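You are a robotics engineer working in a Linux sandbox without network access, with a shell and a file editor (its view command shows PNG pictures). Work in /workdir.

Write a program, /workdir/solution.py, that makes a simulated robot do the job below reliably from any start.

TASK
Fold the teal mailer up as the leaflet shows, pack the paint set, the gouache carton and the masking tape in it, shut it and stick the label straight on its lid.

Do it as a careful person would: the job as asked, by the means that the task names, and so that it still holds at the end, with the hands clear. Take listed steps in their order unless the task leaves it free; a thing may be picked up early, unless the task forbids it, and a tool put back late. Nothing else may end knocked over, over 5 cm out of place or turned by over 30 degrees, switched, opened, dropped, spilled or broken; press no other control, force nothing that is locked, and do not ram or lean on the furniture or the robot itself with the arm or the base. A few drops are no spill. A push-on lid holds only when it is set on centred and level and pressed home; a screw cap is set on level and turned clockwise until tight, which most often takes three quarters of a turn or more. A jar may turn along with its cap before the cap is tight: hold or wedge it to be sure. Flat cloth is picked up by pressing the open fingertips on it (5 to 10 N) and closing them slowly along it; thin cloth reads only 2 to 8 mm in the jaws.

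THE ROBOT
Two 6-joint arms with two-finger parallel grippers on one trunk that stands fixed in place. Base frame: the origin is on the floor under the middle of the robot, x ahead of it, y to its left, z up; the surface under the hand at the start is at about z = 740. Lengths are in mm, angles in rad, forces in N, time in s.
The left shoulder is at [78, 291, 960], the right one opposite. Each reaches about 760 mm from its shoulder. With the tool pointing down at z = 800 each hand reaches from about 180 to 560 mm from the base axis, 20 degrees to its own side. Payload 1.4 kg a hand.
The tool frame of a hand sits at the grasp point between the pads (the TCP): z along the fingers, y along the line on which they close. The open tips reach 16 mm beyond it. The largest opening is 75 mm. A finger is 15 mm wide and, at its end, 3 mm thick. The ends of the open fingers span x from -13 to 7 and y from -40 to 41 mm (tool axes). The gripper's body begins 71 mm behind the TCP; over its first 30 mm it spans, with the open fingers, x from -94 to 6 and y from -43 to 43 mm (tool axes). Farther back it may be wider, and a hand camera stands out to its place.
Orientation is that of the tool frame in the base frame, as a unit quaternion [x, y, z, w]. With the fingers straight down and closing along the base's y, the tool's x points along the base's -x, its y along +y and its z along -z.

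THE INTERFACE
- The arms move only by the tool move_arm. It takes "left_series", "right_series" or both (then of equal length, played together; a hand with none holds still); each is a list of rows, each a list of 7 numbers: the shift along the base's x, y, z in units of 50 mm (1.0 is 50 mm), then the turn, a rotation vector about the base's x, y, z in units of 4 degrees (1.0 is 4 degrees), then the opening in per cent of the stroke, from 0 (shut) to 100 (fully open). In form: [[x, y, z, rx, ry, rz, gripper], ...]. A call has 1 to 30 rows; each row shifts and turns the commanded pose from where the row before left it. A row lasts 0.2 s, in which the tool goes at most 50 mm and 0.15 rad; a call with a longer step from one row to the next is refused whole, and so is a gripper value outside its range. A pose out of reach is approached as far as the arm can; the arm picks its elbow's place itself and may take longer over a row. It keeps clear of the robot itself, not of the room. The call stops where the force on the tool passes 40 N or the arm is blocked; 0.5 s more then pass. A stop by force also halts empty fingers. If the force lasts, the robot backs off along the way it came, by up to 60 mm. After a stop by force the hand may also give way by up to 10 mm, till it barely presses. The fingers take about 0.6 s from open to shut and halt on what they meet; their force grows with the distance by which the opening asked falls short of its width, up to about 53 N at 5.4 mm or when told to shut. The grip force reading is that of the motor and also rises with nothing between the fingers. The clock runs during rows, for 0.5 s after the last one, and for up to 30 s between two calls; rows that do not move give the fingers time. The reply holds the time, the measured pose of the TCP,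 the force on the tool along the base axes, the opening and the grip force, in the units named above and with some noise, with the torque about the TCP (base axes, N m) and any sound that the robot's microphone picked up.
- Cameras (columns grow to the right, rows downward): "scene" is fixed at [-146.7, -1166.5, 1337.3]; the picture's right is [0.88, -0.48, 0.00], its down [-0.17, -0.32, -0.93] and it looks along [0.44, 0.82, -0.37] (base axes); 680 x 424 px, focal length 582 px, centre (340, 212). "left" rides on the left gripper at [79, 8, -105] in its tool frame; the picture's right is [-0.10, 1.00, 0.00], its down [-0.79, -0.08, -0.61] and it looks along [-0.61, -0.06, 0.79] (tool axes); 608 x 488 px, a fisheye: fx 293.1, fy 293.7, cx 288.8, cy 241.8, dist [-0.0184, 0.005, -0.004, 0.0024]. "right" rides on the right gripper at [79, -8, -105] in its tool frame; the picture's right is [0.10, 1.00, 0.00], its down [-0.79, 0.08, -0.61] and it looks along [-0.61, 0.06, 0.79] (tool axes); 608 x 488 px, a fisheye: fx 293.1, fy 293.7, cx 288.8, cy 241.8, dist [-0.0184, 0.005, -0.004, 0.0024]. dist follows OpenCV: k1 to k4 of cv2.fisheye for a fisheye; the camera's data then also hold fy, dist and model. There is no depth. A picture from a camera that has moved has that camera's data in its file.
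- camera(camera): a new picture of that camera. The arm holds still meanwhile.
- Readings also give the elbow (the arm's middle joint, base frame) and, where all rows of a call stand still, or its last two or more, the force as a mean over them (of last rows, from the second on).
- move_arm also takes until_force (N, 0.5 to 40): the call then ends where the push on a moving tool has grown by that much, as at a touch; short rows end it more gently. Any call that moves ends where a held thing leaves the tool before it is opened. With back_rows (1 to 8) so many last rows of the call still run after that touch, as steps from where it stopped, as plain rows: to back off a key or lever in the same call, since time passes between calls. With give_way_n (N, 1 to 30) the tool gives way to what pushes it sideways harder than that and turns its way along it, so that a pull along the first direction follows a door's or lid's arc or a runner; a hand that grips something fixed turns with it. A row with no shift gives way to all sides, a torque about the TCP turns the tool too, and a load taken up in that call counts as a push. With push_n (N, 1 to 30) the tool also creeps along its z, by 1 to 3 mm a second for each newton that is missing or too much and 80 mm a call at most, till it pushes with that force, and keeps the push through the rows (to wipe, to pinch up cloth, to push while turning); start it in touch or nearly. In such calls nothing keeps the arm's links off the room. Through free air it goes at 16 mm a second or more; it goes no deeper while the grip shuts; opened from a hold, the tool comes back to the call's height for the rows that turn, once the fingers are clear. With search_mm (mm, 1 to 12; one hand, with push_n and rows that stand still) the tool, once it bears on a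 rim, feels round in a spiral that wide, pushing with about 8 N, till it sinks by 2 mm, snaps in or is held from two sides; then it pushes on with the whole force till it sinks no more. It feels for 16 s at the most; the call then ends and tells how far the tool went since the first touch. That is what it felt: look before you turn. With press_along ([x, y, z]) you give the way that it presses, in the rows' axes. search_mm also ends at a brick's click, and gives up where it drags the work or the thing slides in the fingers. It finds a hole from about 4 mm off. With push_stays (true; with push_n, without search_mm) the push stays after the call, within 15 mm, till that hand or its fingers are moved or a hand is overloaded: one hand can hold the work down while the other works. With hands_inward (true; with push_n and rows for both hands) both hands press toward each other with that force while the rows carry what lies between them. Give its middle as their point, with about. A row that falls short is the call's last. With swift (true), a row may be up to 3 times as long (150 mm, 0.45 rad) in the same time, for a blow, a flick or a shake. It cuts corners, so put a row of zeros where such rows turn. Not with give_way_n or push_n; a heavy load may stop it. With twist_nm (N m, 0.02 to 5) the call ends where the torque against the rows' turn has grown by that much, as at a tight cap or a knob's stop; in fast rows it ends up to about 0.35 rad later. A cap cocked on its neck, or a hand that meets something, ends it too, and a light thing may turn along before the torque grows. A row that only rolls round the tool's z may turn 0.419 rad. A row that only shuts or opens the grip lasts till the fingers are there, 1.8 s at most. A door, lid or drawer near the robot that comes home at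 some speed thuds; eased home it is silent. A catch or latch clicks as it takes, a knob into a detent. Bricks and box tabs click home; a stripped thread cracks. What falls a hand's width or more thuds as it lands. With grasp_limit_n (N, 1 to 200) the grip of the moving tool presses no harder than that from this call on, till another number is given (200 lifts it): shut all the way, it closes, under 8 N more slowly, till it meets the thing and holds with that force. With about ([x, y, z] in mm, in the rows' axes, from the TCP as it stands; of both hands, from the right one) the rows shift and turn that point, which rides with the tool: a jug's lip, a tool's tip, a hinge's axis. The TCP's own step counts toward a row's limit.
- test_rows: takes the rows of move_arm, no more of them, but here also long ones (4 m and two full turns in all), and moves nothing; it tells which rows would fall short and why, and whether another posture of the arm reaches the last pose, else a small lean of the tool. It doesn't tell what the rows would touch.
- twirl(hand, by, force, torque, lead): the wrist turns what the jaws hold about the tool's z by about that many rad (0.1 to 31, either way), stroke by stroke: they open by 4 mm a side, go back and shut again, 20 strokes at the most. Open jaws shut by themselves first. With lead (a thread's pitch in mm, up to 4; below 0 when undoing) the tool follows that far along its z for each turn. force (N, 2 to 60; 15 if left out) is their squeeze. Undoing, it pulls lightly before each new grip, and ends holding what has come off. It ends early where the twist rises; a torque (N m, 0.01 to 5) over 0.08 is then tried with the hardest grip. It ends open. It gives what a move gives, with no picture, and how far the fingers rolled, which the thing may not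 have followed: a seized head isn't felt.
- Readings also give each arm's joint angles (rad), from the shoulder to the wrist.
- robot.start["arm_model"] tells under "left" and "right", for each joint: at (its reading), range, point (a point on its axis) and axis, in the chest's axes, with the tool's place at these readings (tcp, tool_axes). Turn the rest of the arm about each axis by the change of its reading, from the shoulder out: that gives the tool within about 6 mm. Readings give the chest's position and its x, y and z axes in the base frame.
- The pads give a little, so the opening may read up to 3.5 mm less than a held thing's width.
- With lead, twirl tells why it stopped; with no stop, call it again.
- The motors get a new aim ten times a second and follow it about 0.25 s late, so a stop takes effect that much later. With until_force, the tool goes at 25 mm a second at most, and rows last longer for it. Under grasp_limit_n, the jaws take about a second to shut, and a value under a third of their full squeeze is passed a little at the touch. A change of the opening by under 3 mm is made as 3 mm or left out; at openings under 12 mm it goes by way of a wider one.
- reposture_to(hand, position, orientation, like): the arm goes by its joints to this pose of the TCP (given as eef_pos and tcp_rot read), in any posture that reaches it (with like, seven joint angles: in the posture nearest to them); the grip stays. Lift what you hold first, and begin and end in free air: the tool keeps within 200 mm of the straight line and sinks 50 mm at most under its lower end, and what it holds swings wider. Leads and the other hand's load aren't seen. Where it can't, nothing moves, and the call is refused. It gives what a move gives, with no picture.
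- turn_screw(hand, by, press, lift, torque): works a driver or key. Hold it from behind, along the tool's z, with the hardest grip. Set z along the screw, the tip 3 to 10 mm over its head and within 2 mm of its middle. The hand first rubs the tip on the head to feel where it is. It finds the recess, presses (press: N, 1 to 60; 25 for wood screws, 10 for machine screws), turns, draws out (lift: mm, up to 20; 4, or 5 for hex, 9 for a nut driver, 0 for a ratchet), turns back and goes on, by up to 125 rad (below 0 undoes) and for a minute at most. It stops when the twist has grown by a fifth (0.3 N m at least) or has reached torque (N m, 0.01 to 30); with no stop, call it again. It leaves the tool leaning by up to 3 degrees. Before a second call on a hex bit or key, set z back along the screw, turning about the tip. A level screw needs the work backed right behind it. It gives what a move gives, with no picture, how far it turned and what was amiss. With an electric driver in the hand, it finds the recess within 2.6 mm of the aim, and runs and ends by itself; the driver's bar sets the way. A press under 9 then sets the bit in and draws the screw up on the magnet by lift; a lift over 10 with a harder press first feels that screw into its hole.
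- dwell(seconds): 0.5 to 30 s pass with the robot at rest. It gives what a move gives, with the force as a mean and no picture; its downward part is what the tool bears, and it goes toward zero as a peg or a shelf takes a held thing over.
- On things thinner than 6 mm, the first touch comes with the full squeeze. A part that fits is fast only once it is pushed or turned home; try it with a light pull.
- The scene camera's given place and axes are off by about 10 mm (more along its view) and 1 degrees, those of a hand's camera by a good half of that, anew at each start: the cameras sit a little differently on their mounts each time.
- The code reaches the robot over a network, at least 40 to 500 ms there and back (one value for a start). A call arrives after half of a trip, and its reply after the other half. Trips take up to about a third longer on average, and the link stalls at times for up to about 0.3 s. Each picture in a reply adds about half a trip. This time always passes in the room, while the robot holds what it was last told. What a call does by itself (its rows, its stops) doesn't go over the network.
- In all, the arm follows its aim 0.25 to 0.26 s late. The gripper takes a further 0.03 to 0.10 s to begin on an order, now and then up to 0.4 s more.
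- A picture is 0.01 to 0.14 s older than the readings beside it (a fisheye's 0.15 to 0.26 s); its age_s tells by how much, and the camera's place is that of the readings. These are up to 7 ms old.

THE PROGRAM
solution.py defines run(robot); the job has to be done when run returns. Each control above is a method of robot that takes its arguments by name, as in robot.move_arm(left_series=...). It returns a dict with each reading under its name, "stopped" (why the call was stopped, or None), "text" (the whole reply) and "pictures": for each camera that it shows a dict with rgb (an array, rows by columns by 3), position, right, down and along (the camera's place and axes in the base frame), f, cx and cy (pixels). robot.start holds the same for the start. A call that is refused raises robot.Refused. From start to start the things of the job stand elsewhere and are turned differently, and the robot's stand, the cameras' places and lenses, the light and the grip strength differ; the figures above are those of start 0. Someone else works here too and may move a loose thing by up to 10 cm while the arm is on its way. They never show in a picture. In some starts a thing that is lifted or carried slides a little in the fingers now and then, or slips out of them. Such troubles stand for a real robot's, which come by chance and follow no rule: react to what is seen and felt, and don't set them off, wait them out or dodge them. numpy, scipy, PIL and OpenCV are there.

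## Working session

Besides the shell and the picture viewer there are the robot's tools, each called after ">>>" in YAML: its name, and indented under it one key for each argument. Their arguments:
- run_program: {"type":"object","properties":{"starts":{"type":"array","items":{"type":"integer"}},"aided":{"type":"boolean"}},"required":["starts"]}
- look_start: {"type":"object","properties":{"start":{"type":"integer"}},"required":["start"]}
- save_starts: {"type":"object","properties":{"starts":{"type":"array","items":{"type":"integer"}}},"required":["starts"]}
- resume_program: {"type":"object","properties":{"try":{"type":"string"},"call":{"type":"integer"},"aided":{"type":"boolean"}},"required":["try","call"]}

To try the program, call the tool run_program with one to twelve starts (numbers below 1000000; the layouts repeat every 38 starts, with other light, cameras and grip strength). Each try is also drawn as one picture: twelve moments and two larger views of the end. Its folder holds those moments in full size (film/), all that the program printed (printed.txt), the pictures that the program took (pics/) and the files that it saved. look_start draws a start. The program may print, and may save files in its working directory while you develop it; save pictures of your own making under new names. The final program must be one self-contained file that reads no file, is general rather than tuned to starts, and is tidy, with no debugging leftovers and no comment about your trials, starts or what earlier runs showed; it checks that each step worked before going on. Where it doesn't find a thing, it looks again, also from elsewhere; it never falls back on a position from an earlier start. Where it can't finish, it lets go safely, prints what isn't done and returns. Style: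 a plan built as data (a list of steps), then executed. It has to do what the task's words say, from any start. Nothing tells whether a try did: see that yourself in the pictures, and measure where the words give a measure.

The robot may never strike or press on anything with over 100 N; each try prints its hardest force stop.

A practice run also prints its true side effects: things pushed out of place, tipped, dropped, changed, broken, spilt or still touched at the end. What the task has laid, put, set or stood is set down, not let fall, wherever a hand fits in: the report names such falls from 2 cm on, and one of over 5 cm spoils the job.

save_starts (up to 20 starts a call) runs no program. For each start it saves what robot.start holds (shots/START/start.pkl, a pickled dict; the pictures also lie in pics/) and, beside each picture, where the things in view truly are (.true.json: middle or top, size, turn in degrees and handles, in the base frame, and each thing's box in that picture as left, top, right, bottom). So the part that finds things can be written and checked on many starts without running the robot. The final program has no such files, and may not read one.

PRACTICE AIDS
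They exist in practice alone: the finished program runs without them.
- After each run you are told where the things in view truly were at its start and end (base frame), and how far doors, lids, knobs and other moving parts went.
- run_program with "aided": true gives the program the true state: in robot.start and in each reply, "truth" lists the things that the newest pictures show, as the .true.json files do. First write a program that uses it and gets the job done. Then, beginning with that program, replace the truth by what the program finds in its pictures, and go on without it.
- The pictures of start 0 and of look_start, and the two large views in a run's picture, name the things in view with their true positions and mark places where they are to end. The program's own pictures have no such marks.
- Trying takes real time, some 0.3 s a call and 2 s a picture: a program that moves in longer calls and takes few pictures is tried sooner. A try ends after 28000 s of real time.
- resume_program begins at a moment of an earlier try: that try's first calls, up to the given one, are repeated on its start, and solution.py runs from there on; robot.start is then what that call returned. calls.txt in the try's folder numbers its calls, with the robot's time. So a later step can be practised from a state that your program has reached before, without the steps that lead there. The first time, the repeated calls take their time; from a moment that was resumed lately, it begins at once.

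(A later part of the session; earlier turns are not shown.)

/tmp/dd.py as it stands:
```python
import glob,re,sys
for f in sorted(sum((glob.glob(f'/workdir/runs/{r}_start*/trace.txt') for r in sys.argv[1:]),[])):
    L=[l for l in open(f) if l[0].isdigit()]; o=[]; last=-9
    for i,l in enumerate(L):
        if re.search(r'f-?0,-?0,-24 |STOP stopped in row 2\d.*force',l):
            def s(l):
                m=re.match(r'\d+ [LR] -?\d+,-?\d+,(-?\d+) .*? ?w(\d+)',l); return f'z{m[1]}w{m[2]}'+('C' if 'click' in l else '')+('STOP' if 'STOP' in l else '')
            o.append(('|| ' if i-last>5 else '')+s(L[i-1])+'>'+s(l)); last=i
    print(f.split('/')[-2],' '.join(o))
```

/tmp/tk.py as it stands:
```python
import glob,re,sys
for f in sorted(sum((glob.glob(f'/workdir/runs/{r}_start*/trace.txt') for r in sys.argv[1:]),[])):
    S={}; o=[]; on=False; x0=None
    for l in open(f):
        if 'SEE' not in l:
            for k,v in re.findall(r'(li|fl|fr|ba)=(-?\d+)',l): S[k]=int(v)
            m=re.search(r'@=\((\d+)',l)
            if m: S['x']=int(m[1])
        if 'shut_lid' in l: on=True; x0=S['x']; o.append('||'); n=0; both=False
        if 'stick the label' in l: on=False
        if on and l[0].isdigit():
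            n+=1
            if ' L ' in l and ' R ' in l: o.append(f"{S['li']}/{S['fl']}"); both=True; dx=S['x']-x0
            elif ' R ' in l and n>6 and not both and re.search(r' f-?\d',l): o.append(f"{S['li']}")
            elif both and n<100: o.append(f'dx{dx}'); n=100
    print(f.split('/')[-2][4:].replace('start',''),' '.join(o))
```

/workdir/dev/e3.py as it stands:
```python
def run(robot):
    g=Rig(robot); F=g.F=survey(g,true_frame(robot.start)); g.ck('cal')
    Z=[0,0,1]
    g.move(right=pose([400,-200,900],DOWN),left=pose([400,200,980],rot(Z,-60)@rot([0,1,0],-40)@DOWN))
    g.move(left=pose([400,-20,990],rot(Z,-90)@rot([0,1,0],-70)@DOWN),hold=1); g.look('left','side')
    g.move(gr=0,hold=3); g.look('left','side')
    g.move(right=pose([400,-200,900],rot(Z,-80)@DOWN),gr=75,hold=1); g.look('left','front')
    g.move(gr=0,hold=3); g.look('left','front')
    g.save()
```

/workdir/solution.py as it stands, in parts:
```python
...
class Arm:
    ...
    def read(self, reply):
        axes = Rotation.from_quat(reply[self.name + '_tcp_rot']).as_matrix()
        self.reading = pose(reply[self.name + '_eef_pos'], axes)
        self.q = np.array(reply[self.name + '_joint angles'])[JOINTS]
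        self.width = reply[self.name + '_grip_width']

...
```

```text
truly, parts that move: teal mailer tuck flap turns from 90 (shut) to 0 (open) degrees: -0 at the start, -1.4 to 147.6 on the way, 88.3 at the end; teal mailer left outer wall turns from 90 (shut) to 0 (open) degrees: -0 at the start, -1.6 to 90.5 on the way, 89.6 at the end; teal mailer left back ear turns from 90 (shut) to 0 (open) degrees: 0 at the start, -4.8 to 169 on the way, 89.5 at the end; teal mailer left wall top turns from 90 (shut) to 0 (open) degrees: -0 at the start, -0 to 99.3 on the way, 81.5 at the end; teal mailer left inner wall turns from 90 (shut) to 0 (open) degrees: -0 at the start, -0 to 102.4 on the way, 97.6 at the end; teal mailer left lid wing turns from 90 (shut) to 0 (open) degrees: 0 at the start, -0.5 to 164.4 on the way, 88.9 at the end; teal mailer lid turns from 90 (shut) to 0 (open) degrees: -0 at the start, -61.8 to 91.3 on the way, 91.3 at the end; teal mailer left front ear turns from 90 (shut) to 0 (open) degrees: -0 at the start, -78.3 to 172 on the way, 89.5 at the end
0@0 1@41 2@54x2 3@78 4@94 6@130 7@166 8@179 9@198 10@217 12@265 14@302 15@314 16@337 17@360 18@388 20@407 22@422 24@437 25@479 END 523 t1066 fl=88 Ol=90 BEl=90 Tl=82 Il=98 Wl=89 li=91 FEl=90 ba=91 fr=89 Wr=89 BEr=90 Or=90 Tr=81 FEr=90 Ir=98 @=(383,-13,741,-88,0) paint=-33,-9,-1,z13,t0 gouac=-4,40,0,z14,t0 maski=38,-7,88,z12,t0 label=-0,-2,-1,z56,t2

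start 768: the program ran to its end; ended at 1358 s after 599 calls; force stops 0; side effects: none; picture: runs/165_start768/film.png
truly, at the start (base frame, mm): teal mailer middle [345.0, -65.0, 741.0], turned 175.0 degrees; paint set middle [210.0, 134.0, 750.0], turned -29.0 degrees; teal mailer inside top [345.0, -69.0, 743.0], turned 175.0 degrees; gouache carton middle [405.0, 234.0, 751.0], turned 52.0 degrees; masking tape middle [411.0, 116.0, 749.0], turned -66.0 degrees; label middle [319.0, -498.0, 815.0], turned -65.0 degrees; teal mailer lid middle [330.0, -231.0, 741.0], turned to -0.0 degrees (shut 90.0, open 0.0); teal mailer back wall middle [338.0, -149.0, 741.0], turned to -0.0 degrees (shut 90.0, open 0.0); teal mailer tuck flap middle [324.0, -310.0, 741.0], turned to -0.0 degrees (shut 90.0, open 0.0); teal mailer right lid wing middle [229.0, -223.0, 741.0], turned to 0.0 degrees (shut 90.0, open 0.0); teal mailer left lid wing middle [432.0, -241.0, 741.0], turned to 0.0 degrees (shut 90.0, open 0.0); teal mailer right back ear middle [223.0, -138.0, 741.0], turned to 0.0 degrees (shut 90.0, open 0.0); teal mailer left back ear middle [452.0, -158.0, 741.0], turned to 0.0 degrees (shut 90.0, open 0.0); teal mailer right front ear middle [238.0, 27.0, 741.0], turned to -0.0 degrees (shut 90.0, open 0.0); teal mailer front wall middle [352.0, 18.0, 741.0], turned to 0.0 degrees (shut 90.0, open 0.0); teal mailer right outer wall middle [224.0, -55.0, 741.0], turned to -0.0 degrees (shut 90.0, open 0.0)
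truly, at the end (base frame, mm): label middle [403.0, -6.0, 796.0], turned -84.0 degrees; label feeder middle [365.0, -477.0, 777.0], turned -65.0 degrees; teal mailer right wall top middle [415.0, -98.0, 797.0], turned to 81.2 degrees (shut 90.0, open 0.0); teal mailer left wall top middle [395.0, 81.0, 797.0], turned to 83.7 degrees (shut 90.0, open 0.0); teal mailer left outer wall middle [394.0, 84.0, 769.0], turned to 89.5 degrees (shut 90.0, open 0.0); teal mailer right outer wall middle [415.0, -102.0, 769.0], turned to 89.6 degrees (shut 90.0, open 0.0); teal mailer right inner wall middle [414.0, -94.0, 771.0], turned to 98.0 degrees (shut 90.0, open 0.0); teal mailer left inner wall middle [395.0, 77.0, 770.0], turned to 95.5 degrees (shut 90.0, open 0.0); teal mailer right lid wing middle [414.0, -90.0, 774.0], turned to 88.9 degrees (shut 90.0, open 0.0); teal mailer left lid wing middle [396.0, 73.0, 774.0], turned to 88.9 degrees (shut 90.0, open 0.0); teal mailer front wall middle [348.0, -15.0, 769.0], turned to 89.3 degrees (shut 90.0, open 0.0); teal mailer tuck flap middle [351.0, -15.0, 768.0], turned to 88.6 degrees (shut 90.0, open 0.0); teal mailer lid middle [405.0, -9.0, 794.0], turned to 91.1 degrees (shut 90.0, open 0.0); teal mailer back wall middle [460.0, -2.0, 769.0], turned to 91.1 degrees (shut 90.0, open 0.0); mailer leaflet middle [674.0, 215.0, 873.0], turned -90.0 degrees
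truly, parts that move: teal mailer lid turns from 90 (shut) to 0 (open) degrees: -0 at the start, -63.7 to 91.3 on the way, 91.1 at the end; teal mailer back wall turns from 90 (shut) to 0 (open) degrees: -0 at the start, -0 to 140.7 on the way, 91.1 at the end; teal mailer tuck flap turns from 90 (shut) to 0 (open) degrees: -0 at the start, -1.5 to 148.4 on the way, 88.6 at the end; teal mailer right lid wing turns from 90 (shut) to 0 (open) degrees: 0 at the start, 0 to 155.9 on the way, 88.9 at the end; teal mailer left lid wing turns from 90 (shut) to 0 (open) degrees: 0 at the start, 0 to 159.3 on the way, 88.9 at the end; teal mailer right back ear turns from 90 (shut) to 0 (open) degrees: 0 at the start, -12.5 to 160.9 on the way, 89.5 at the end; teal mailer left back ear turns from 90 (shut) to 0 (open) degrees: 0 at the start, -12.5 to 169.2 on the way, 89.5 at the end; teal mailer right front ear turns from 90 (shut) to 0 (open) degrees: -0 at the start, -77.8 to 172 on the way, 89.5 at the end
0@0 1@41 2@54x3 3@90x3 raise the front wall: the pad slid off the edge
4@132x2 6@188 7@226 8@239 9@258 10@277 12@330 14@362 15@374 16@397 17@420 18@448 19@467x2 20@481 22@496 24@511 25@553 END 599 t1358 li=91 ba=91 fl=89 Wr=89 Wl=89 BEr=90 BEl=90 FEr=90 fr=89 Or=90 Tr=81 Ir=98 Ol=90 FEl=90 Tl=84 Il=96 @=(405,-9,741,-84,0) paint=-31,-8,1,z13,t0 gouac=-7,40,0,z14,t0 maski=38,-7,-67,z12,t0 label=-3,-2,0,z56,t2

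start 769: the program ran to its end; ended at 1192 s after 527 calls; force stops 0; side effects: none; picture: runs/165_start769/film.png
truly, at the start (base frame, mm): teal mailer middle [319.0, 6.0, 741.0], turned -124.0 degrees; paint set middle [285.0, 323.0, 750.0], turned -120.0 degrees; teal mailer inside top [322.0, 4.0, 743.0], turned -124.0 degrees; gouache carton middle [407.0, 408.0, 751.0], turned -86.0 degrees; masking tape middle [498.0, 363.0, 749.0], turned -79.0 degrees; label middle [312.0, -316.0, 815.0], turned -113.0 degrees; teal mailer front wall middle [250.0, 54.0, 741.0], turned to 0.0 degrees (shut 90.0, open 0.0); teal mailer right front ear middle [186.0, -42.0, 741.0], turned to -0.0 degrees (shut 90.0, open 0.0); teal mailer right outer wall middle [250.0, -94.0, 741.0], turned to -0.0 degrees (shut 90.0, open 0.0); teal mailer right wall top middle [233.0, -119.0, 741.0], turned to 0.0 degrees (shut 90.0, open 0.0); teal mailer back wall middle [388.0, -41.0, 741.0], turned to -0.0 degrees (shut 90.0, open 0.0); teal mailer right back ear middle [322.0, -135.0, 741.0], turned to 0.0 degrees (shut 90.0, open 0.0); teal mailer right inner wall middle [216.0, -144.0, 741.0], turned to 0.0 degrees (shut 90.0, open 0.0); teal mailer left front ear middle [315.0, 148.0, 741.0], turned to -0.0 degrees (shut 90.0, open 0.0); teal mailer left outer wall middle [387.0, 106.0, 741.0], turned to -0.0 degrees (shut 90.0, open 0.0); teal mailer left wall top middle [405.0, 132.0, 741.0], turned to 0.0 degrees (shut 90.0, open 0.0)
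truly, at the end (base frame, mm): label middle [412.0, 10.0, 796.0], turned -88.0 degrees; label feeder middle [358.0, -336.0, 777.0], turned -113.0 degrees; teal mailer left wall top middle [409.0, 99.0, 797.0], turned to 83.7 degrees (shut 90.0, open 0.0); teal mailer right wall top middle [418.0, -81.0, 797.0], turned to 81.7 degrees (shut 90.0, open 0.0); teal mailer left outer wall middle [408.0, 102.0, 769.0], turned to 89.5 degrees (shut 90.0, open 0.0); teal mailer left inner wall middle [409.0, 95.0, 770.0], turned to 95.5 degrees (shut 90.0, open 0.0); teal mailer left lid wing middle [409.0, 91.0, 774.0], turned to 88.9 degrees (shut 90.0, open 0.0); teal mailer right outer wall middle [418.0, -85.0, 769.0], turned to 89.5 degrees (shut 90.0, open 0.0); teal mailer right inner wall middle [418.0, -78.0, 770.0], turned to 97.5 degrees (shut 90.0, open 0.0); teal mailer front wall middle [356.0, 6.0, 769.0], turned to 89.3 degrees (shut 90.0, open 0.0); teal mailer tuck flap middle [359.0, 6.0, 768.0], turned to 88.4 degrees (shut 90.0, open 0.0); teal mailer lid middle [414.0, 9.0, 794.0], turned to 91.2 degrees (shut 90.0, open 0.0); sienna watercolour pan middle [293.0, -658.0, 752.0], turned -91.0 degrees; lime watercolour pan middle [357.0, -657.0, 752.0], turned -84.0 degrees; mailer leaflet middle [677.0, 311.0, 873.0], turned -90.0 degrees; teal mailer back wall middle [469.0, 12.0, 769.0], turned to 91.2 degrees (shut 90.0, open 0.0)
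truly, parts that move: teal mailer front wall turns from 90 (shut) to 0 (open) degrees: 0 at the start, 0 to 161.1 on the way, 89.3 at the end; teal mailer right front ear turns from 90 (shut) to 0 (open) degrees: -0 at the start, -78.5 to 172 on the way, 89.5 at the end; teal mailer right outer wall turns from 90 (shut) to 0 (open) degrees: -0 at the start, -1.1 to 90.6 on the way, 89.5 at the end; teal mailer right wall top turns from 90 (shut) to 0 (open) degrees: 0 at the start, 0 to 98 on the way, 81.7 at the end; teal mailer back wall turns from 90 (shut) to 0 (open) degrees: -0 at the start, -0 to 139.8 on the way, 91.2 at the end; teal mailer right back ear turns from 90 (shut) to 0 (open) degrees: 0 at the start, -10.6 to 158.7 on the way, 89.5 at the end; teal mailer right inner wall turns from 90 (shut) to 0 (open) degrees: 0 at the start, 0 to 109.7 on the way, 97.5 at the end; teal mailer left front ear turns from 90 (shut) to 0 (open) degrees: -0 at the start, -78.5 to 172 on the way, 89.5 at the end
0@0 1@41 3@54x2 4@87 6@122 7@161 8@174 9@193 10@212 12@254 14@296 15@308 16@331 17@354 pack the gouache carton: the jaws shut to 0 mm on the gouache carton
18@381x2 20@417 22@432 24@447 25@481 END 527 t1192 fr=89 FEr=90 Or=90 Tr=82 ba=91 BEr=90 Ir=98 FEl=90 Ol=90 Tl=84 Wr=89 li=91 fl=88 Il=96 BEl=90 Wl=89 @=(413,9,741,-87,0) paint=-34,-12,1,z13,t0 gouac=-7,38,1,z14,t0 maski=37,-11,-73,z12,t0 label=-1,-1,-1,z56,t2

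start 770: the program ran to its end; ended at 1303 s after 544 calls; force stops 0; side effects: none; picture: runs/165_start770/film.png
truly, at the start (base frame, mm): teal mailer middle [508.0, 29.0, 741.0], turned 75.0 degrees; paint set middle [276.0, 386.0, 750.0], turned 109.0 degrees; teal mailer inside top [504.0, 30.0, 743.0], turned 75.0 degrees; gouache carton middle [385.0, 503.0, 751.0], turned 176.0 degrees; masking tape middle [407.0, 302.0, 749.0], turned -173.0 degrees; label middle [358.0, -238.0, 815.0], turned -122.0 degrees; teal mailer left lid wing middle [319.0, -25.0, 741.0], turned to 0.0 degrees (shut 90.0, open 0.0); teal mailer left back ear middle [398.0, -60.0, 741.0], turned to 0.0 degrees (shut 90.0, open 0.0); teal mailer tuck flap middle [271.0, 94.0, 741.0], turned to -0.0 degrees (shut 90.0, open 0.0); teal mailer lid middle [347.0, 73.0, 741.0], turned to -0.0 degrees (shut 90.0, open 0.0); teal mailer back wall middle [427.0, 51.0, 741.0], turned to -0.0 degrees (shut 90.0, open 0.0); teal mailer right lid wing middle [373.0, 171.0, 741.0], turned to 0.0 degrees (shut 90.0, open 0.0); teal mailer left outer wall middle [476.0, -88.0, 741.0], turned to -0.0 degrees (shut 90.0, open 0.0); teal mailer left wall top middle [468.0, -118.0, 741.0], turned to 0.0 degrees (shut 90.0, open 0.0); teal mailer left inner wall middle [460.0, -147.0, 741.0], turned to 0.0 degrees (shut 90.0, open 0.0); teal mailer right back ear middle [458.0, 161.0, 741.0], turned to 0.0 degrees (shut 90.0, open 0.0)
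truly, at the end (base frame, mm): label middle [404.0, 9.0, 796.0], turned -82.0 degrees; label feeder middle [400.0, -264.0, 777.0], turned -122.0 degrees; teal mailer left wall top middle [390.0, 101.0, 797.0], turned to 81.8 degrees (shut 90.0, open 0.0); sienna watercolour pan middle [343.0, -558.0, 752.0], turned -91.0 degrees; teal mailer left outer wall middle [389.0, 104.0, 769.0], turned to 89.5 degrees (shut 90.0, open 0.0); teal mailer left inner wall middle [390.0, 97.0, 770.0], turned to 97.3 degrees (shut 90.0, open 0.0); teal mailer left lid wing middle [391.0, 93.0, 774.0], turned to 88.9 degrees (shut 90.0, open 0.0); teal mailer right wall top middle [418.0, -77.0, 797.0], turned to 81.3 degrees (shut 90.0, open 0.0); lime watercolour pan middle [407.0, -557.0, 752.0], turned -84.0 degrees; teal mailer right outer wall middle [419.0, -80.0, 769.0], turned to 89.6 degrees (shut 90.0, open 0.0); teal mailer right inner wall middle [417.0, -73.0, 771.0], turned to 97.8 degrees (shut 90.0, open 0.0); teal mailer right lid wing middle [417.0, -69.0, 774.0], turned to 88.9 degrees (shut 90.0, open 0.0); rose watercolour pan middle [343.0, -603.0, 752.0], turned -90.0 degrees; grey watercolour pan middle [407.0, -605.0, 752.0], turned -93.0 degrees; teal mailer lid middle [404.0, 12.0, 794.0], turned to 91.1 degrees (shut 90.0, open 0.0); small pan tray middle [375.0, -627.0, 745.0], turned -90.0 degrees
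truly, parts that move: teal mailer left lid wing turns from 90 (shut) to 0 (open) degrees: 0 at the start, 0 to 157.5 on the way, 88.9 at the end; teal mailer left back ear turns from 90 (shut) to 0 (open) degrees: 0 at the start, -1.6 to 169.5 on the way, 89.5 at the end; teal mailer tuck flap turns from 90 (shut) to 0 (open) degrees: -0 at the start, -1.4 to 148.8 on the way, 89.1 at the end; teal mailer lid turns from 90 (shut) to 0 (open) degrees: -0 at the start, -64.2 to 91.3 on the way, 91.1 at the end; teal mailer back wall turns from 90 (shut) to 0 (open) degrees: -0 at the start, -0 to 135.2 on the way, 91.2 at the end; teal mailer right lid wing turns from 90 (shut) to 0 (open) degrees: 0 at the start, 0 to 160.3 on the way, 88.9 at the end; teal mailer left outer wall turns from 90 (shut) to 0 (open) degrees: -0 at the start, -1.1 to 90.5 on the way, 89.5 at the end; teal mailer left wall top turns from 90 (shut) to 0 (open) degrees: 0 at the start, -0.1 to 99.2 on the way, 81.8 at the end
0@0 1@41 2@54x2 3@78 4@97 6@132 7@168 8@181 9@200 10@219 12@275 14@307 15@319 16@342 17@365 pack the gouache carton: the jaws shut to 0 mm on the gouache carton
18@393x2 20@428 22@443 24@458 25@495 END 544 t1303 Wl=89 BEl=90 fl=89 li=91 ba=91 Wr=89 Ol=90 Tl=82 Il=97 BEr=90 Or=90 Tr=81 fr=89 FEl=90 FEr=90 Ir=98 @=(404,12,741,-81,0) paint=-26,-11,1,z13,t0 gouac=-3,40,0,z14,t0 maski=38,-9,46,z12,t0 label=3,-0,-1,z56,t2

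start 772: the program ran to its end; ended at 1312 s after 609 calls; force stops 0; side effects: none; picture: runs/165_start772/film.png
truly, at the start (base frame, mm): teal mailer middle [341.0, -79.0, 741.0], turned -76.0 degrees; paint set middle [486.0, 316.0, 750.0], turned -20.0 degrees; teal mailer inside top [345.0, -78.0, 743.0], turned -76.0 degrees; gouache carton middle [497.0, 199.0, 751.0], turned -59.0 degrees; masking tape middle [398.0, 152.0, 749.0], turned 3.0 degrees; label middle [447.0, -337.0, 815.0], turned -80.0 degrees; teal mailer front wall middle [260.0, -99.0, 741.0], turned to 0.0 degrees (shut 90.0, open 0.0); teal mailer right front ear middle [288.0, -210.0, 741.0], turned to -0.0 degrees (shut 90.0, open 0.0); teal mailer right outer wall middle [370.0, -197.0, 741.0], turned to -0.0 degrees (shut 90.0, open 0.0); teal mailer right wall top middle [377.0, -227.0, 741.0], turned to 0.0 degrees (shut 90.0, open 0.0); teal mailer back wall middle [423.0, -60.0, 741.0], turned to -0.0 degrees (shut 90.0, open 0.0); teal mailer left inner wall middle [299.0, 98.0, 741.0], turned to 0.0 degrees (shut 90.0, open 0.0); teal mailer right back ear middle [449.0, -171.0, 741.0], turned to 0.0 degrees (shut 90.0, open 0.0); teal mailer right inner wall middle [384.0, -256.0, 741.0], turned to 0.0 degrees (shut 90.0, open 0.0); teal mailer left wall top middle [306.0, 68.0, 741.0], turned to 0.0 degrees (shut 90.0, open 0.0); teal mailer left front ear middle [234.0, 13.0, 741.0], turned to -0.0 degrees (shut 90.0, open 0.0)
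truly, at the end (base frame, mm): label middle [382.0, -5.0, 796.0], turned -89.0 degrees; label feeder middle [497.0, -328.0, 777.0], turned -80.0 degrees; teal mailer right wall top middle [383.0, -97.0, 797.0], turned to 81.1 degrees (shut 90.0, open 0.0); teal mailer right outer wall middle [383.0, -100.0, 769.0], turned to 89.6 degrees (shut 90.0, open 0.0); teal mailer left wall top middle [381.0, 84.0, 797.0], turned to 80.9 degrees (shut 90.0, open 0.0); teal mailer right inner wall middle [383.0, -93.0, 771.0], turned to 98.1 degrees (shut 90.0, open 0.0); teal mailer left outer wall middle [381.0, 87.0, 769.0], turned to 89.6 degrees (shut 90.0, open 0.0); teal mailer left inner wall middle [381.0, 80.0, 771.0], turned to 98.3 degrees (shut 90.0, open 0.0); teal mailer left lid wing middle [381.0, 76.0, 774.0], turned to 88.9 degrees (shut 90.0, open 0.0); teal mailer front wall middle [325.0, -7.0, 769.0], turned to 89.3 degrees (shut 90.0, open 0.0); teal mailer tuck flap middle [328.0, -7.0, 768.0], turned to 88.5 degrees (shut 90.0, open 0.0); teal mailer lid middle [383.0, -7.0, 794.0], turned to 91.1 degrees (shut 90.0, open 0.0); sienna watercolour pan middle [293.0, -658.0, 752.0], turned -91.0 degrees; lime watercolour pan middle [357.0, -657.0, 752.0], turned -84.0 degrees; teal mailer back wall middle [438.0, -6.0, 769.0], turned to 91.2 degrees (shut 90.0, open 0.0); mailer leaflet middle [675.0, 289.0, 873.0], turned -88.0 degrees
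truly, parts that move: teal mailer front wall turns from 90 (shut) to 0 (open) degrees: 0 at the start, 0 to 161.1 on the way, 89.3 at the end; teal mailer right front ear turns from 90 (shut) to 0 (open) degrees: -0 at the start, -78.3 to 172 on the way, 89.5 at the end; teal mailer right outer wall turns from 90 (shut) to 0 (open) degrees: -0 at the start, -1.1 to 90.5 on the way, 89.6 at the end; teal mailer right wall top turns from 90 (shut) to 0 (open) degrees: 0 at the start, -0.3 to 99 on the way, 81.1 at the end; teal mailer back wall turns from 90 (shut) to 0 (open) degrees: -0 at the start, -0 to 136.7 on the way, 91.2 at the end; teal mailer left inner wall turns from 90 (shut) to 0 (open) degrees: 0 at the start, -0.2 to 110.5 on the way, 98.3 at the end; teal mailer right back ear turns from 90 (shut) to 0 (open) degrees: 0 at the start, -4.3 to 156.9 on the way, 89.5 at the end; teal mailer right inner wall turns from 90 (shut) to 0 (open) degrees: 0 at the start, -0.1 to 110 on the way, 98.1 at the end
0@0 1@41 2@54x3 3@90 4@109 6@144 7@181 8@194 9@213 10@232 11@290 12@300 14@341 15@353 16@376 17@399 18@427 20@446 22@461 shut the lid: the flap is caught
24@476x2 25@561 END 609 t1312 fr=89 FEr=90 Or=90 Tr=81 ba=91 Il=98 BEr=90 Ir=98 Tl=81 FEl=90 Ol=90 BEl=90 Wl=89 li=91 Wr=89 fl=88 @=(382,-7,741,-89,0) paint=-29,-10,-2,z13,t0 gouac=2,41,0,z14,t0 maski=42,-10,-8,z12,t0 label=-2,0,0,z56,t2
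```

```bash
python /tmp/tk.py 165 | cut -c1-170; python /tmp/dd.py 165
```

```text
760 || 31 32 37 40 40 52 54 54 52/110 51/115 51/129 50/131 54/132 54/132 54/132 54/132 62/129 64/128 64/128 65/128 70/128 72/128 72/128 73/128 dx-10
761 || 32 33 40 43 46 52 54 56 56 60/96 60/117 57/118 62/118 63/118 70/116 71/116 72/114 75/110 77/109 dx1
762 || 32 33 38 44 45 56 56 58/93 58/97 58/116 58/118 56/120 62/122 62/122 63/121 70/116 72/116 72/116 76/113 78/111 79/110 dx1
763 || 30 32 36 42 46 56 59 59 59/96 59/112 59/116 65/118 70/114 71/113 72/113 76/109 79/106 dx1
764 || 30 31 34 41 41 49 52 55 55 53/106 52/115 51/118 49/119 49/130 49/133 49/127 49/127 49/127 49/127 54/123 55/123 55/123 55/123 58/123 58/123 58/123 58/123 dx-10 || 4
765 || 32 34 38 43 46 54 54 56/99 55/103 57/120 56/122 55/124 60/125 61/125 61/125 61/126 67/126 69/124 69/124 70/124 73/122 77/118 77/118 77/118 dx-3
766 || 31 31 37 41 43 55 55 56 56 56 57/102 56/105 56/108 56/124 55/126 59/127 59/126 59/125 60/125 68/123 69/122 70/121 70/121 74/119 76/120 76/120 77/120 dx-4
767 || 30 31 36 37 39 50 52 54 54 53/107 50/114 50/129 53/130 53/130 54/130 54/131 59/131 60/129 61/128 61/128 66/128 69/128 72/127 72/127 dx-9
768 || 32 33 37 41 41 49 51 53 53 55/102 55/120 53/124 58/126 58/126 58/126 58/126 63/125 65/124 66/124 67/123 71/121 72/121 73/121 74/120 dx-6
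769 || 32 34 40 44 44 55 62 61 60/98 62/109 62/110 67/111 73/105 73/102 77/100 80/99 dx8
770 || 31 33 38 43 46 55 58 58 60/95 60/112 60/115 60/118 65/120 65/120 66/121 71/120 73/116 77/112 79/110 dx1
772 || 30 31 37 41 42 53 55 55 52/114 51/117 50/120 49/131 48/132 48/128 48/127 48/125 48/125 54/124 54/123 55/122 55/122 56/121 56/121 57/122 57/123 dx-12 || 38 43 46 46
165_start760 || z20w9>z18w9 z16w9>z12w9C || z18w9>z18w9C
165_start761 || z13w9>z14w9
165_start762 || z20w9>z25w9 z20w9>z24w9C || z17w9>z12w9C
165_start763 || z21w9>z21w9 z21w9>z19w9 || z25w10>z22w9 z23w9>z21w9C
165_start764 || z21w13>z19w9C || z23w9>z22w9C
165_start765 || z19w9>z18w9 z19w9>z18w9C || z20w10>z10w9C
165_start766 || z22w9>z18w9 z21w9>z17w9C || z25w10>z22w9 z22w9>z19w9 || z19w9C>z16w9
165_start767 || z18w9>z15w9C || z20w9C>z18w9
165_start768 || z20w9>z18w9 z19w9>z9w9C || z19w9>z16w9C
165_start769 || z17w9>z23w9C || z21w9>z21w9 z20w9C>z20w9
165_start770 || z18w9>z19w9C || z15w9>z10w9C
165_start772 || z22w9>z24w9 z20w9>z22w9 z20w9>z22w9 || z16w9C>z18w9 || z22w9>z21w9 z21w9>z20w9C
```

```bash
cd /workdir/v3 && cat [cde][0-9].py > ../solution.py && wc -l ../solution.py && python -c "import ast;ast.parse(open('/workdir/solution.py').read())" && grep -n -i -E "truth|pickle|open\(|debug|trial|start[0-9]|imwrite|\.save" ../solution.py | head -20
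```

```text
2042 ../solution.py
```

```bash
cd /workdir/v3 && cat e3.py
```

```text
# ---------------------------------------------------------------- packing and shutting

PLACES = {'gouache carton': (1, 0), 'paint set': (-27, -12), 'masking tape': (43, -12)}


def in_tray(job, thing):
    """Where in the mailer's frame one of the goods lies, if it lies in the tray."""
    p = apply(inv(job.mailer.frame), thing.frame[:3, 3])
    return p if (np.abs(p[:2]) < [85, 56]).all() else None


def is_packed(job, name):
    """Looks whether one of the goods lies in the tray."""
    thing = job.goods[name]
    if in_tray(job, thing) is not None and not any(spy(job, thing, job.sight(arm, 'lid'), BOARD) for arm in job.rig.arms[::-1]):
        search(job, job.rig.left, [thing])
    return in_tray(job, thing) is not None


def pack(job, name):
    """Sets one of the goods in the tray; the carton is then pushed up to the back wall."""
    thing, (_, hand) = job.goods[name], job.hands(1)
    job.stand_by(job.rig.right)
    grip = pick(job, thing, PACKING_GRIPS)
    R, porch = aim(0, grip[0], 180), np.array([-230, -20, 48])
    hand.work_with(TIP)
    hand.go(porch, R, back=0)
    job.sight(job.rig.right, 'lid')
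    put(job, thing, job.mailer.frame @ pose([*PLACES[name], BOARD]), grip, 74, 7)
    if name == 'gouache carton':
        R = turn(X, 12) @ aim(0, 12, 180)
        hand.go(np.array([0, -24, 80]), R, back=0, grip=0)
        hand.move(([0, -24, 12], R), step=12)
        hand.move(([0, 22, 12], R), step=5, rest=2)
        hand.move(([0, -22, 14], R), ([0, -22, 90], R), step=12)
    hand.go(porch + 60 * Z, R, back=0)


def astray(job, name):
    """The shift that takes a packed thing from under a wing, or the carton out of the others' way; zero if none is needed."""
    thing = job.goods[name]
    p = in_tray(job, thing)
    if p is None:
        return ZERO
    beyond, before = abs(p[0]) + thing.size[0] / 2 - 69, (41 - p[1]) * (name == 'gouache carton')
    return np.array([-np.sign(p[0]) * beyond * (beyond > 8), before * (before > 7), 0])


def settle(job, name):
    """Drags a packed thing by its top to where it is out of the way."""
    thing, (_, hand), shift, R = job.goods[name], job.hands(1), astray(job, name), turn(X, 12) @ aim(0, 12, 180)
    p = np.r_[in_tray(job, thing)[:2], BOARD + thing.size[2]] - 19 * X * thing.round
    hand.press(p, R, -3 * Z)
    hand.move((p + shift, R, 2 * unit(shift) - 4 * Z), step=3, rest=2)
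    hand.move((p + shift, R), (p + shift + 80 * Z, R), step=12)
    job.stand_by(hand.arm)
    is_packed(job, name)


def sight_lid(job, arm):
    """Finds the lid's angle. In its last ten degrees it stays inside the tray's outline, so the fit begins with it ajar."""
    angles = job.mailer.angles
    angles['lid'] = min(angles['lid'], 70)
    picture = job.sight(arm, 'lid')
    if angles['lid'] > 80:
        angles['lid'] = 91
    return picture


def is_shut(job):
    sight_lid(job, job.rig.right)
    return job.mailer.angles['lid'] > 90


def on_lid(angle, r=None, force=0):
    """A fingertip on the lid's outer face, for the hand that comes from -x."""
    r = r or np.interp(angle, [-35, 0, 60], [101, 94, 70])
    p, n, _ = spot('lid', {'back': 90, 'lid': angle}, r, np.interp(angle, [-30, 30], [-30, -20]))
    R = turn(X, np.interp(angle, [-30, 20], [12, 0])) @ aim(0, np.interp(angle, [-30, 60], [42, 38]), 180)
    return p - n * np.interp(angle, [-35, 0, 50, 80], [13, 7, 3, 0]), R, n * force


def keep_up(stops, forces):
    """Takes hands to stops {hand: (place, tool axes, normal)}, pushing harder while they trail; gives how far one still does.

    A push toward the mailer's front is turned downward, for it would slide the tray.
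    """
    for _ in range(4):
        ways = {hand.arm: hand.way((p, R, forces[hand]))[hand.arm] for hand, (p, R, _) in stops.items()}
        next(iter(stops)).rig.move(ways, step=5, rest=1)
        lags = {hand: p - hand.tip() for hand, (p, _, _) in stops.items()}
        for hand, lag in lags.items():
            more = 0.7 * np.linalg.solve(hand.axes().T @ hand.arm.give() @ hand.axes(), lag)
            force = capped(forces[hand] + capped(more, 2), 8)
            forces[hand] = force + (Y - Z) * max(0, min(0.3 * force[2], -0.5) - force[1])
        worst = max(lags[hand] @ normal for hand, (_, _, normal) in stops.items())
        if worst < 2:
            break
    return worst


def tuck_flap(job, hand, helper):
    """One hand brings the lid down while the other steers the flap in behind the front wall."""
    R, forces = turn(X, 35) @ aim(0, 30, 180), {hand: -Z, helper: ZERO}

    def tucking(lid, flap, r):
        p, n, _ = spot('flap', {'back': 90, 'lid': lid, 'flap': flap}, r, 10)
        return {hand: on_lid(lid, 70, 1), helper: (p - 3 * n, R, n)}

    helper.go(np.array([10, -72, 42]), R, 110, grip=0)
    helper.move(([10, -62, 42], R), step=5, rest=1)
    hand.move(*[on_lid(angle, force=1) for angle in np.linspace(min(job.mailer.angles['lid'], 40), 40, 7)], step=12)
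    for angle in 48, 56:
        keep_up({hand: on_lid(angle, 70, 1)}, forces)
    hand.wait(2)
    helper.move(([10, -80, 46], R), ([10, -80, 102], R), step=10)
    for stop in (55, 90, 30), (56, 113, 30), (63, 117, 29), (70, 113, 26), (75, 107, 20):
        if keep_up(tucking(*stop), forces) > 12:
            hand.move(on_lid(40, 75), step=6)
            raise Trouble('the flap is caught')
    helper.move((helper.goal()[0] + [0, -25, 8], R))
    helper.withdraw(50)


def shut_lid(job):
    """The right hand presses the lid home; the flap is tucked in first, unless it is in already."""
    (_, hand), (_, helper), angles = job.hands(-1), job.hands(1), job.mailer.angles
    job.stand_by(helper.arm)
    p, axes, _ = on_lid(min(angles['lid'], 45))
    hand.go(p + 14 * Y, axes, 200, back=70, grip=0)
    if angles['lid'] < 69:
        tuck_flap(job, hand, helper)
    for force, seconds in (3, 0.4), (7, 0.4), (12, 5):
        hand.move(on_lid(90, 80, force), step=4, rest=round(seconds * 5))
    hand.move(*[on_lid(angle, 80) for angle in (90, 80, 65, 50)], step=6)
    hand.withdraw(60)
    job.stand_by(helper.arm)
    angles.update(back=91, lid=90, flap=89)


# ---------------------------------------------------------------- the label

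LID_TOP = 56.5
LABEL_DROOP = np.array([-3.5, -1, 0])       # how far the held label seems to be displaced, because it bends


def on_tab(bend, slant, side):
    """The pinch on one corner of the label's free end, bent up by an angle; also the way along that corner."""
    along = turn(X, -bend) @ Y
    z = bearing(90 + slant)
    x = side * np.cross(Z, z)
    return np.array([side * 26, -11, 0]) - 12 * along, turn(X, -bend) @ np.c_[x, np.cross(z, x), z], along


def best_pinch(job):
    """The bend, the slant and the corner (1 right, -1 left) that suit the right arm at the feeder and at the lid."""
    def merit(bend, slant, side):
        poses = []
        for frame, angle, twist in (job.label.frame, bend, 12), (shifted(job.mailer.frame, Z * LID_TOP), 33, 0):
            p, R, along = on_tab(angle, slant, side)
            hand = Hand(job.rig, job.rig.right, Place(frame))
            poses += [hand.pose(p - along * back, turn(along, -side * twist) @ R) for back in (0, 30)]
        room = min(*map(off_trunk, poses), 15)
        return min(job.rig.right.leeway(*poses), 0.25) + room / 200 - bend / 250 - abs(slant - 30) / 800 + side / 15

    options = [(bend, slant, 1) for bend in (28, 36, 44) for slant in (0, 10, 20, 35, 45)] + [(36, -20, -1), (36, -8, -1)]
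    return max(options, key=lambda option: merit(*option))


def peel_label(job):
    """Pinches one corner of the label and twists it till the label comes off; gives the slant and the corner."""
    rig, arm, label = job.rig, job.rig.right, job.label
    d, arm.grip = label.frame[:3, 3] - shoulder(arm), 0
    tilt = np.interp(norm(d[:2]), [330, 520], [0, 25])
    rig.cross(arm, pose(label.frame[:3, 3] + [30 - 1.6 * tilt, -55, 105 + tilt], aim(heading(d), 8 + tilt, 180)), 200)
    if not spy(job, label, rig.look(arm)):
        search(job, arm, [label])
    (bend, slant, side), hand = best_pinch(job), Hand(rig, arm, Place(label.frame))
    p, R, along = on_tab(bend, slant, side)
    hand.go(p - along * 35, turn(along, -side * 9) @ R, 110, back=0, grip=44)
    for twist in 9, 13, 17, 21:
        twisted = turn(along, -side * twist) @ R
        hand.move((p, twisted), step=8, rest=2)
        hand.move((p, twisted), grip=0, rest=6, grasp_limit_n=200)
        too_deep = arm.width > 2
        if not too_deep:
            hand.move((p + 26 * Z, twisted), step=6, rest=2)
            if hand.tip()[2] > p[2] + 19:
                hand.move((p + 60 * Z, R), step=8, rest=1)
                return slant, side
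            hand.move((p, twisted), step=8)
        hand.move((p, twisted), grip=min(arm.width + 20, OPEN), rest=3)
        p = p - 8 * along * too_deep
    raise Trouble('the label does not come off')


def is_labelled(job):
    """Looks whether the label covers the middle of the lid."""
    picture, mailer = sight_lid(job, job.rig.left), job.mailer
    middle = apply(mailer.frame @ panel_pose('lid', mailer.angles), area(-30, 30, 143, 190))
    return is_teal(picture.sample(picture.project(middle)[None])).mean() < 0.3


def label_error(job, side, slope):
    """The level motion that would let the held label, once flat, lie straight in the middle of the lid."""
    picture, tip = job.rig.look(job.rig.left), apply(job.rig.right.now(), TIP)
    job.mailer.locate(picture, ())
    shown = np.array([(-40, -33, 0), (-40, 33, 0), (40, 33, 0), (40, -24, 0), (20, -33, 0)]) * [side, 1, 1]
    expected = pose(tip, job.mailer.frame[:3, :3] @ turn(X, -slope)) @ pose(-on_tab(0, 0, side)[0])
    fits = [fit_outline(picture, hull, shown, expected, (15, 15, 0, 6, 6, 15)) for hull in patches(picture, 'white')]
    seen, _ = min(fits + [(expected, 5)], key=lambda fit: fit[1] + 9 * (not agree(fit[0], expected, 35, 35)))
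    flat = on_table(*tip[:2], heading(seen[:3, 0] + np.cross(seen[:3, 1], Z))) @ pose(apply(inv(seen), tip) * [-1, -1, 0])
    return job.mailer.frame @ pose(LABEL_DROOP) @ inv(flat)


def stick_label(job):
    """The right hand lays the label on the lid and sets it straight; the left one looks on and then presses it down."""
    rig, (_, helper), bend, low = job.rig, job.hands(1), 33, 13
    slant, side = job.label_grip = job.label_grip or peel_label(job)
    job.sight(rig.left, 'lid')
    lid = Place(shifted(job.mailer.frame, Z * LID_TOP))
    hand, upright = Hand(rig, rig.right, lid), aim(11 * (side - 1), 35, 180)
    pinch, R = on_tab(0, slant, side)[0], on_tab(bend, slant, side)[1]

    def at(slope, up):
        return pinch + [0, 40 * (1 - cos(slope)), 56 * sin(slope) + up], R

    def press(x, y, force, hop):
        """Hops over the lid, which may spring up meanwhile, and presses on one place."""
        here, there = helper.goal()[0], np.array([x, y, LID_TOP + 3])
        helper.move((here, upright), *[([*p[:2], max(p[2], LID_TOP + hop)], upright) for p in (here, there)],
                    (there + 12 * Z, upright), (there, upright, -Z), (there, upright, -force * Z), step=12, rest=3)

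    def straighten(slope, up, slack, tries):
        for _ in range(tries):
            error = label_error(job, side, slope)
            if agree(error @ lid.frame, lid.frame, slack, slack / 2):
                break
            lid.frame = error @ lid.frame
            hand.move(at(slope + 6, up + 2), at(slope, up), step=3, rest=1)

    hand.go(*at(bend, 27), 140, back=0)
    helper.go(np.array([10 * side - 75, 7 - 17 * side, 185]), lean(0, 0), back=0, grip=0)
    straighten(bend, 27, 2.5, 3)
    hand.move(at(bend, 14), at(bend, 8), at(22, 6), at(low, 3), step=3, rest=1)
    straighten(low, 3, 4, 2)
    helper.go(np.array([-50, 18, 110]), upright, back=0)
    for x, y in (-24 * side, 18), (0, 22):
        press(x, y, 6, 20)
    p, job.label_grip = hand.goal()[0], None
    hand.move((p + 2 * Z, R), grip=10, rest=4)
    hand.move((p + 2 * Z - 48 * R[:, 2], R), step=4)
    hand.move((p - 70 * R[:, 2] + 70 * X, R))
    job.park(hand.arm)
    for x, y, force in (0, -20, 8), (26, 20, 6), (26, -20, 6), (0, 0, 6), (-26, 20, 6), (-26, -20, 6), (0, -30, 12):
        press(x, y, force, 45)
    helper.withdraw(60)


# ---------------------------------------------------------------- the plan

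Step = namedtuple('Step', 'words done act args tries vital', defaults=((), 3, True))

PLAN = [
    Step('calibrate the arms', lambda job: job.calibrated, calibrate, tries=2),
    Step('look round', lambda job: job.room is not None, look_round, tries=2),
    Step('set the goods out of the way', lambda job: not in_the_way(job), set_aside, tries=7),
    Step('lay the blank sideways', lambda job: is_at(job, 'sideways'), carry_blank, tries=12),
    Step('raise the front wall', front_stands, raise_front, tries=5),
    Step('crease the front wall till it stands straight', lambda job: front_stands(job, 85), raise_front, tries=2, vital=False),
    Step('raise the back wall', back_stands, raise_back, tries=5),
    Step('turn the mailer to face the robot', lambda job: is_at(job, 'facing'), turn_to_face),
    Step('fold the right ears in', ears_in, fold_ears, [1]),
    Step('fold the left ears in', ears_in, fold_ears, [-1]),
    Step('raise and roll the right wall', wall_rolled, roll_wall, [1]),
    Step('click the right wall home', lambda job, side: job.rig.clicks > 0, latch_wall, [1]),
    Step('raise and roll the left wall', wall_rolled, roll_wall, [-1]),
    Step('click the left wall home', lambda job, side: job.rig.clicks > 0, latch_wall, [-1]),
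    Step('bring the tray to the middle', lambda job: is_at(job, 'closing'), move_tray),
    Step('fold the right wing', wing_in, fold_wing, [1]),
    Step('fold the left wing', wing_in, fold_wing, [-1]),
    Step('fold the tuck flap', flap_folded, fold_flap),
    *[step for name in PLACES for step in (
        Step(f'pack the {name}', is_packed, pack, [name], tries=5),
        Step(f'settle the {name}', lambda job, name: not astray(job, name).any(), settle, [name], tries=2, vital=False))],
    Step('shut the lid', is_shut, shut_lid, tries=4),
    Step('stick the label on', is_labelled, stick_label, tries=3),
    Step('see that the lid stays shut', is_shut, shut_lid),
]


def carry_out(job, step):
    """Acts till a step is seen to be done, or its tries are used up."""
    for tries_left in range(step.tries, -1, -1):
        try:
            if step.done(job, *step.args):
                return True
            if tries_left:
                step.act(job, *step.args)
        except (Trouble, job.rig.robot.Refused, ValueError) as trouble:
            print(f'{step.words}: {trouble}')
            job.let_go()
    return False


def run(robot):
    job = Job(robot)
    for k, step in enumerate(PLAN):
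        if not carry_out(job, step) and step.vital:
            print('Not done:', '; '.join(step.words for step in PLAN[k:]))
            break
    job.let_go()
```

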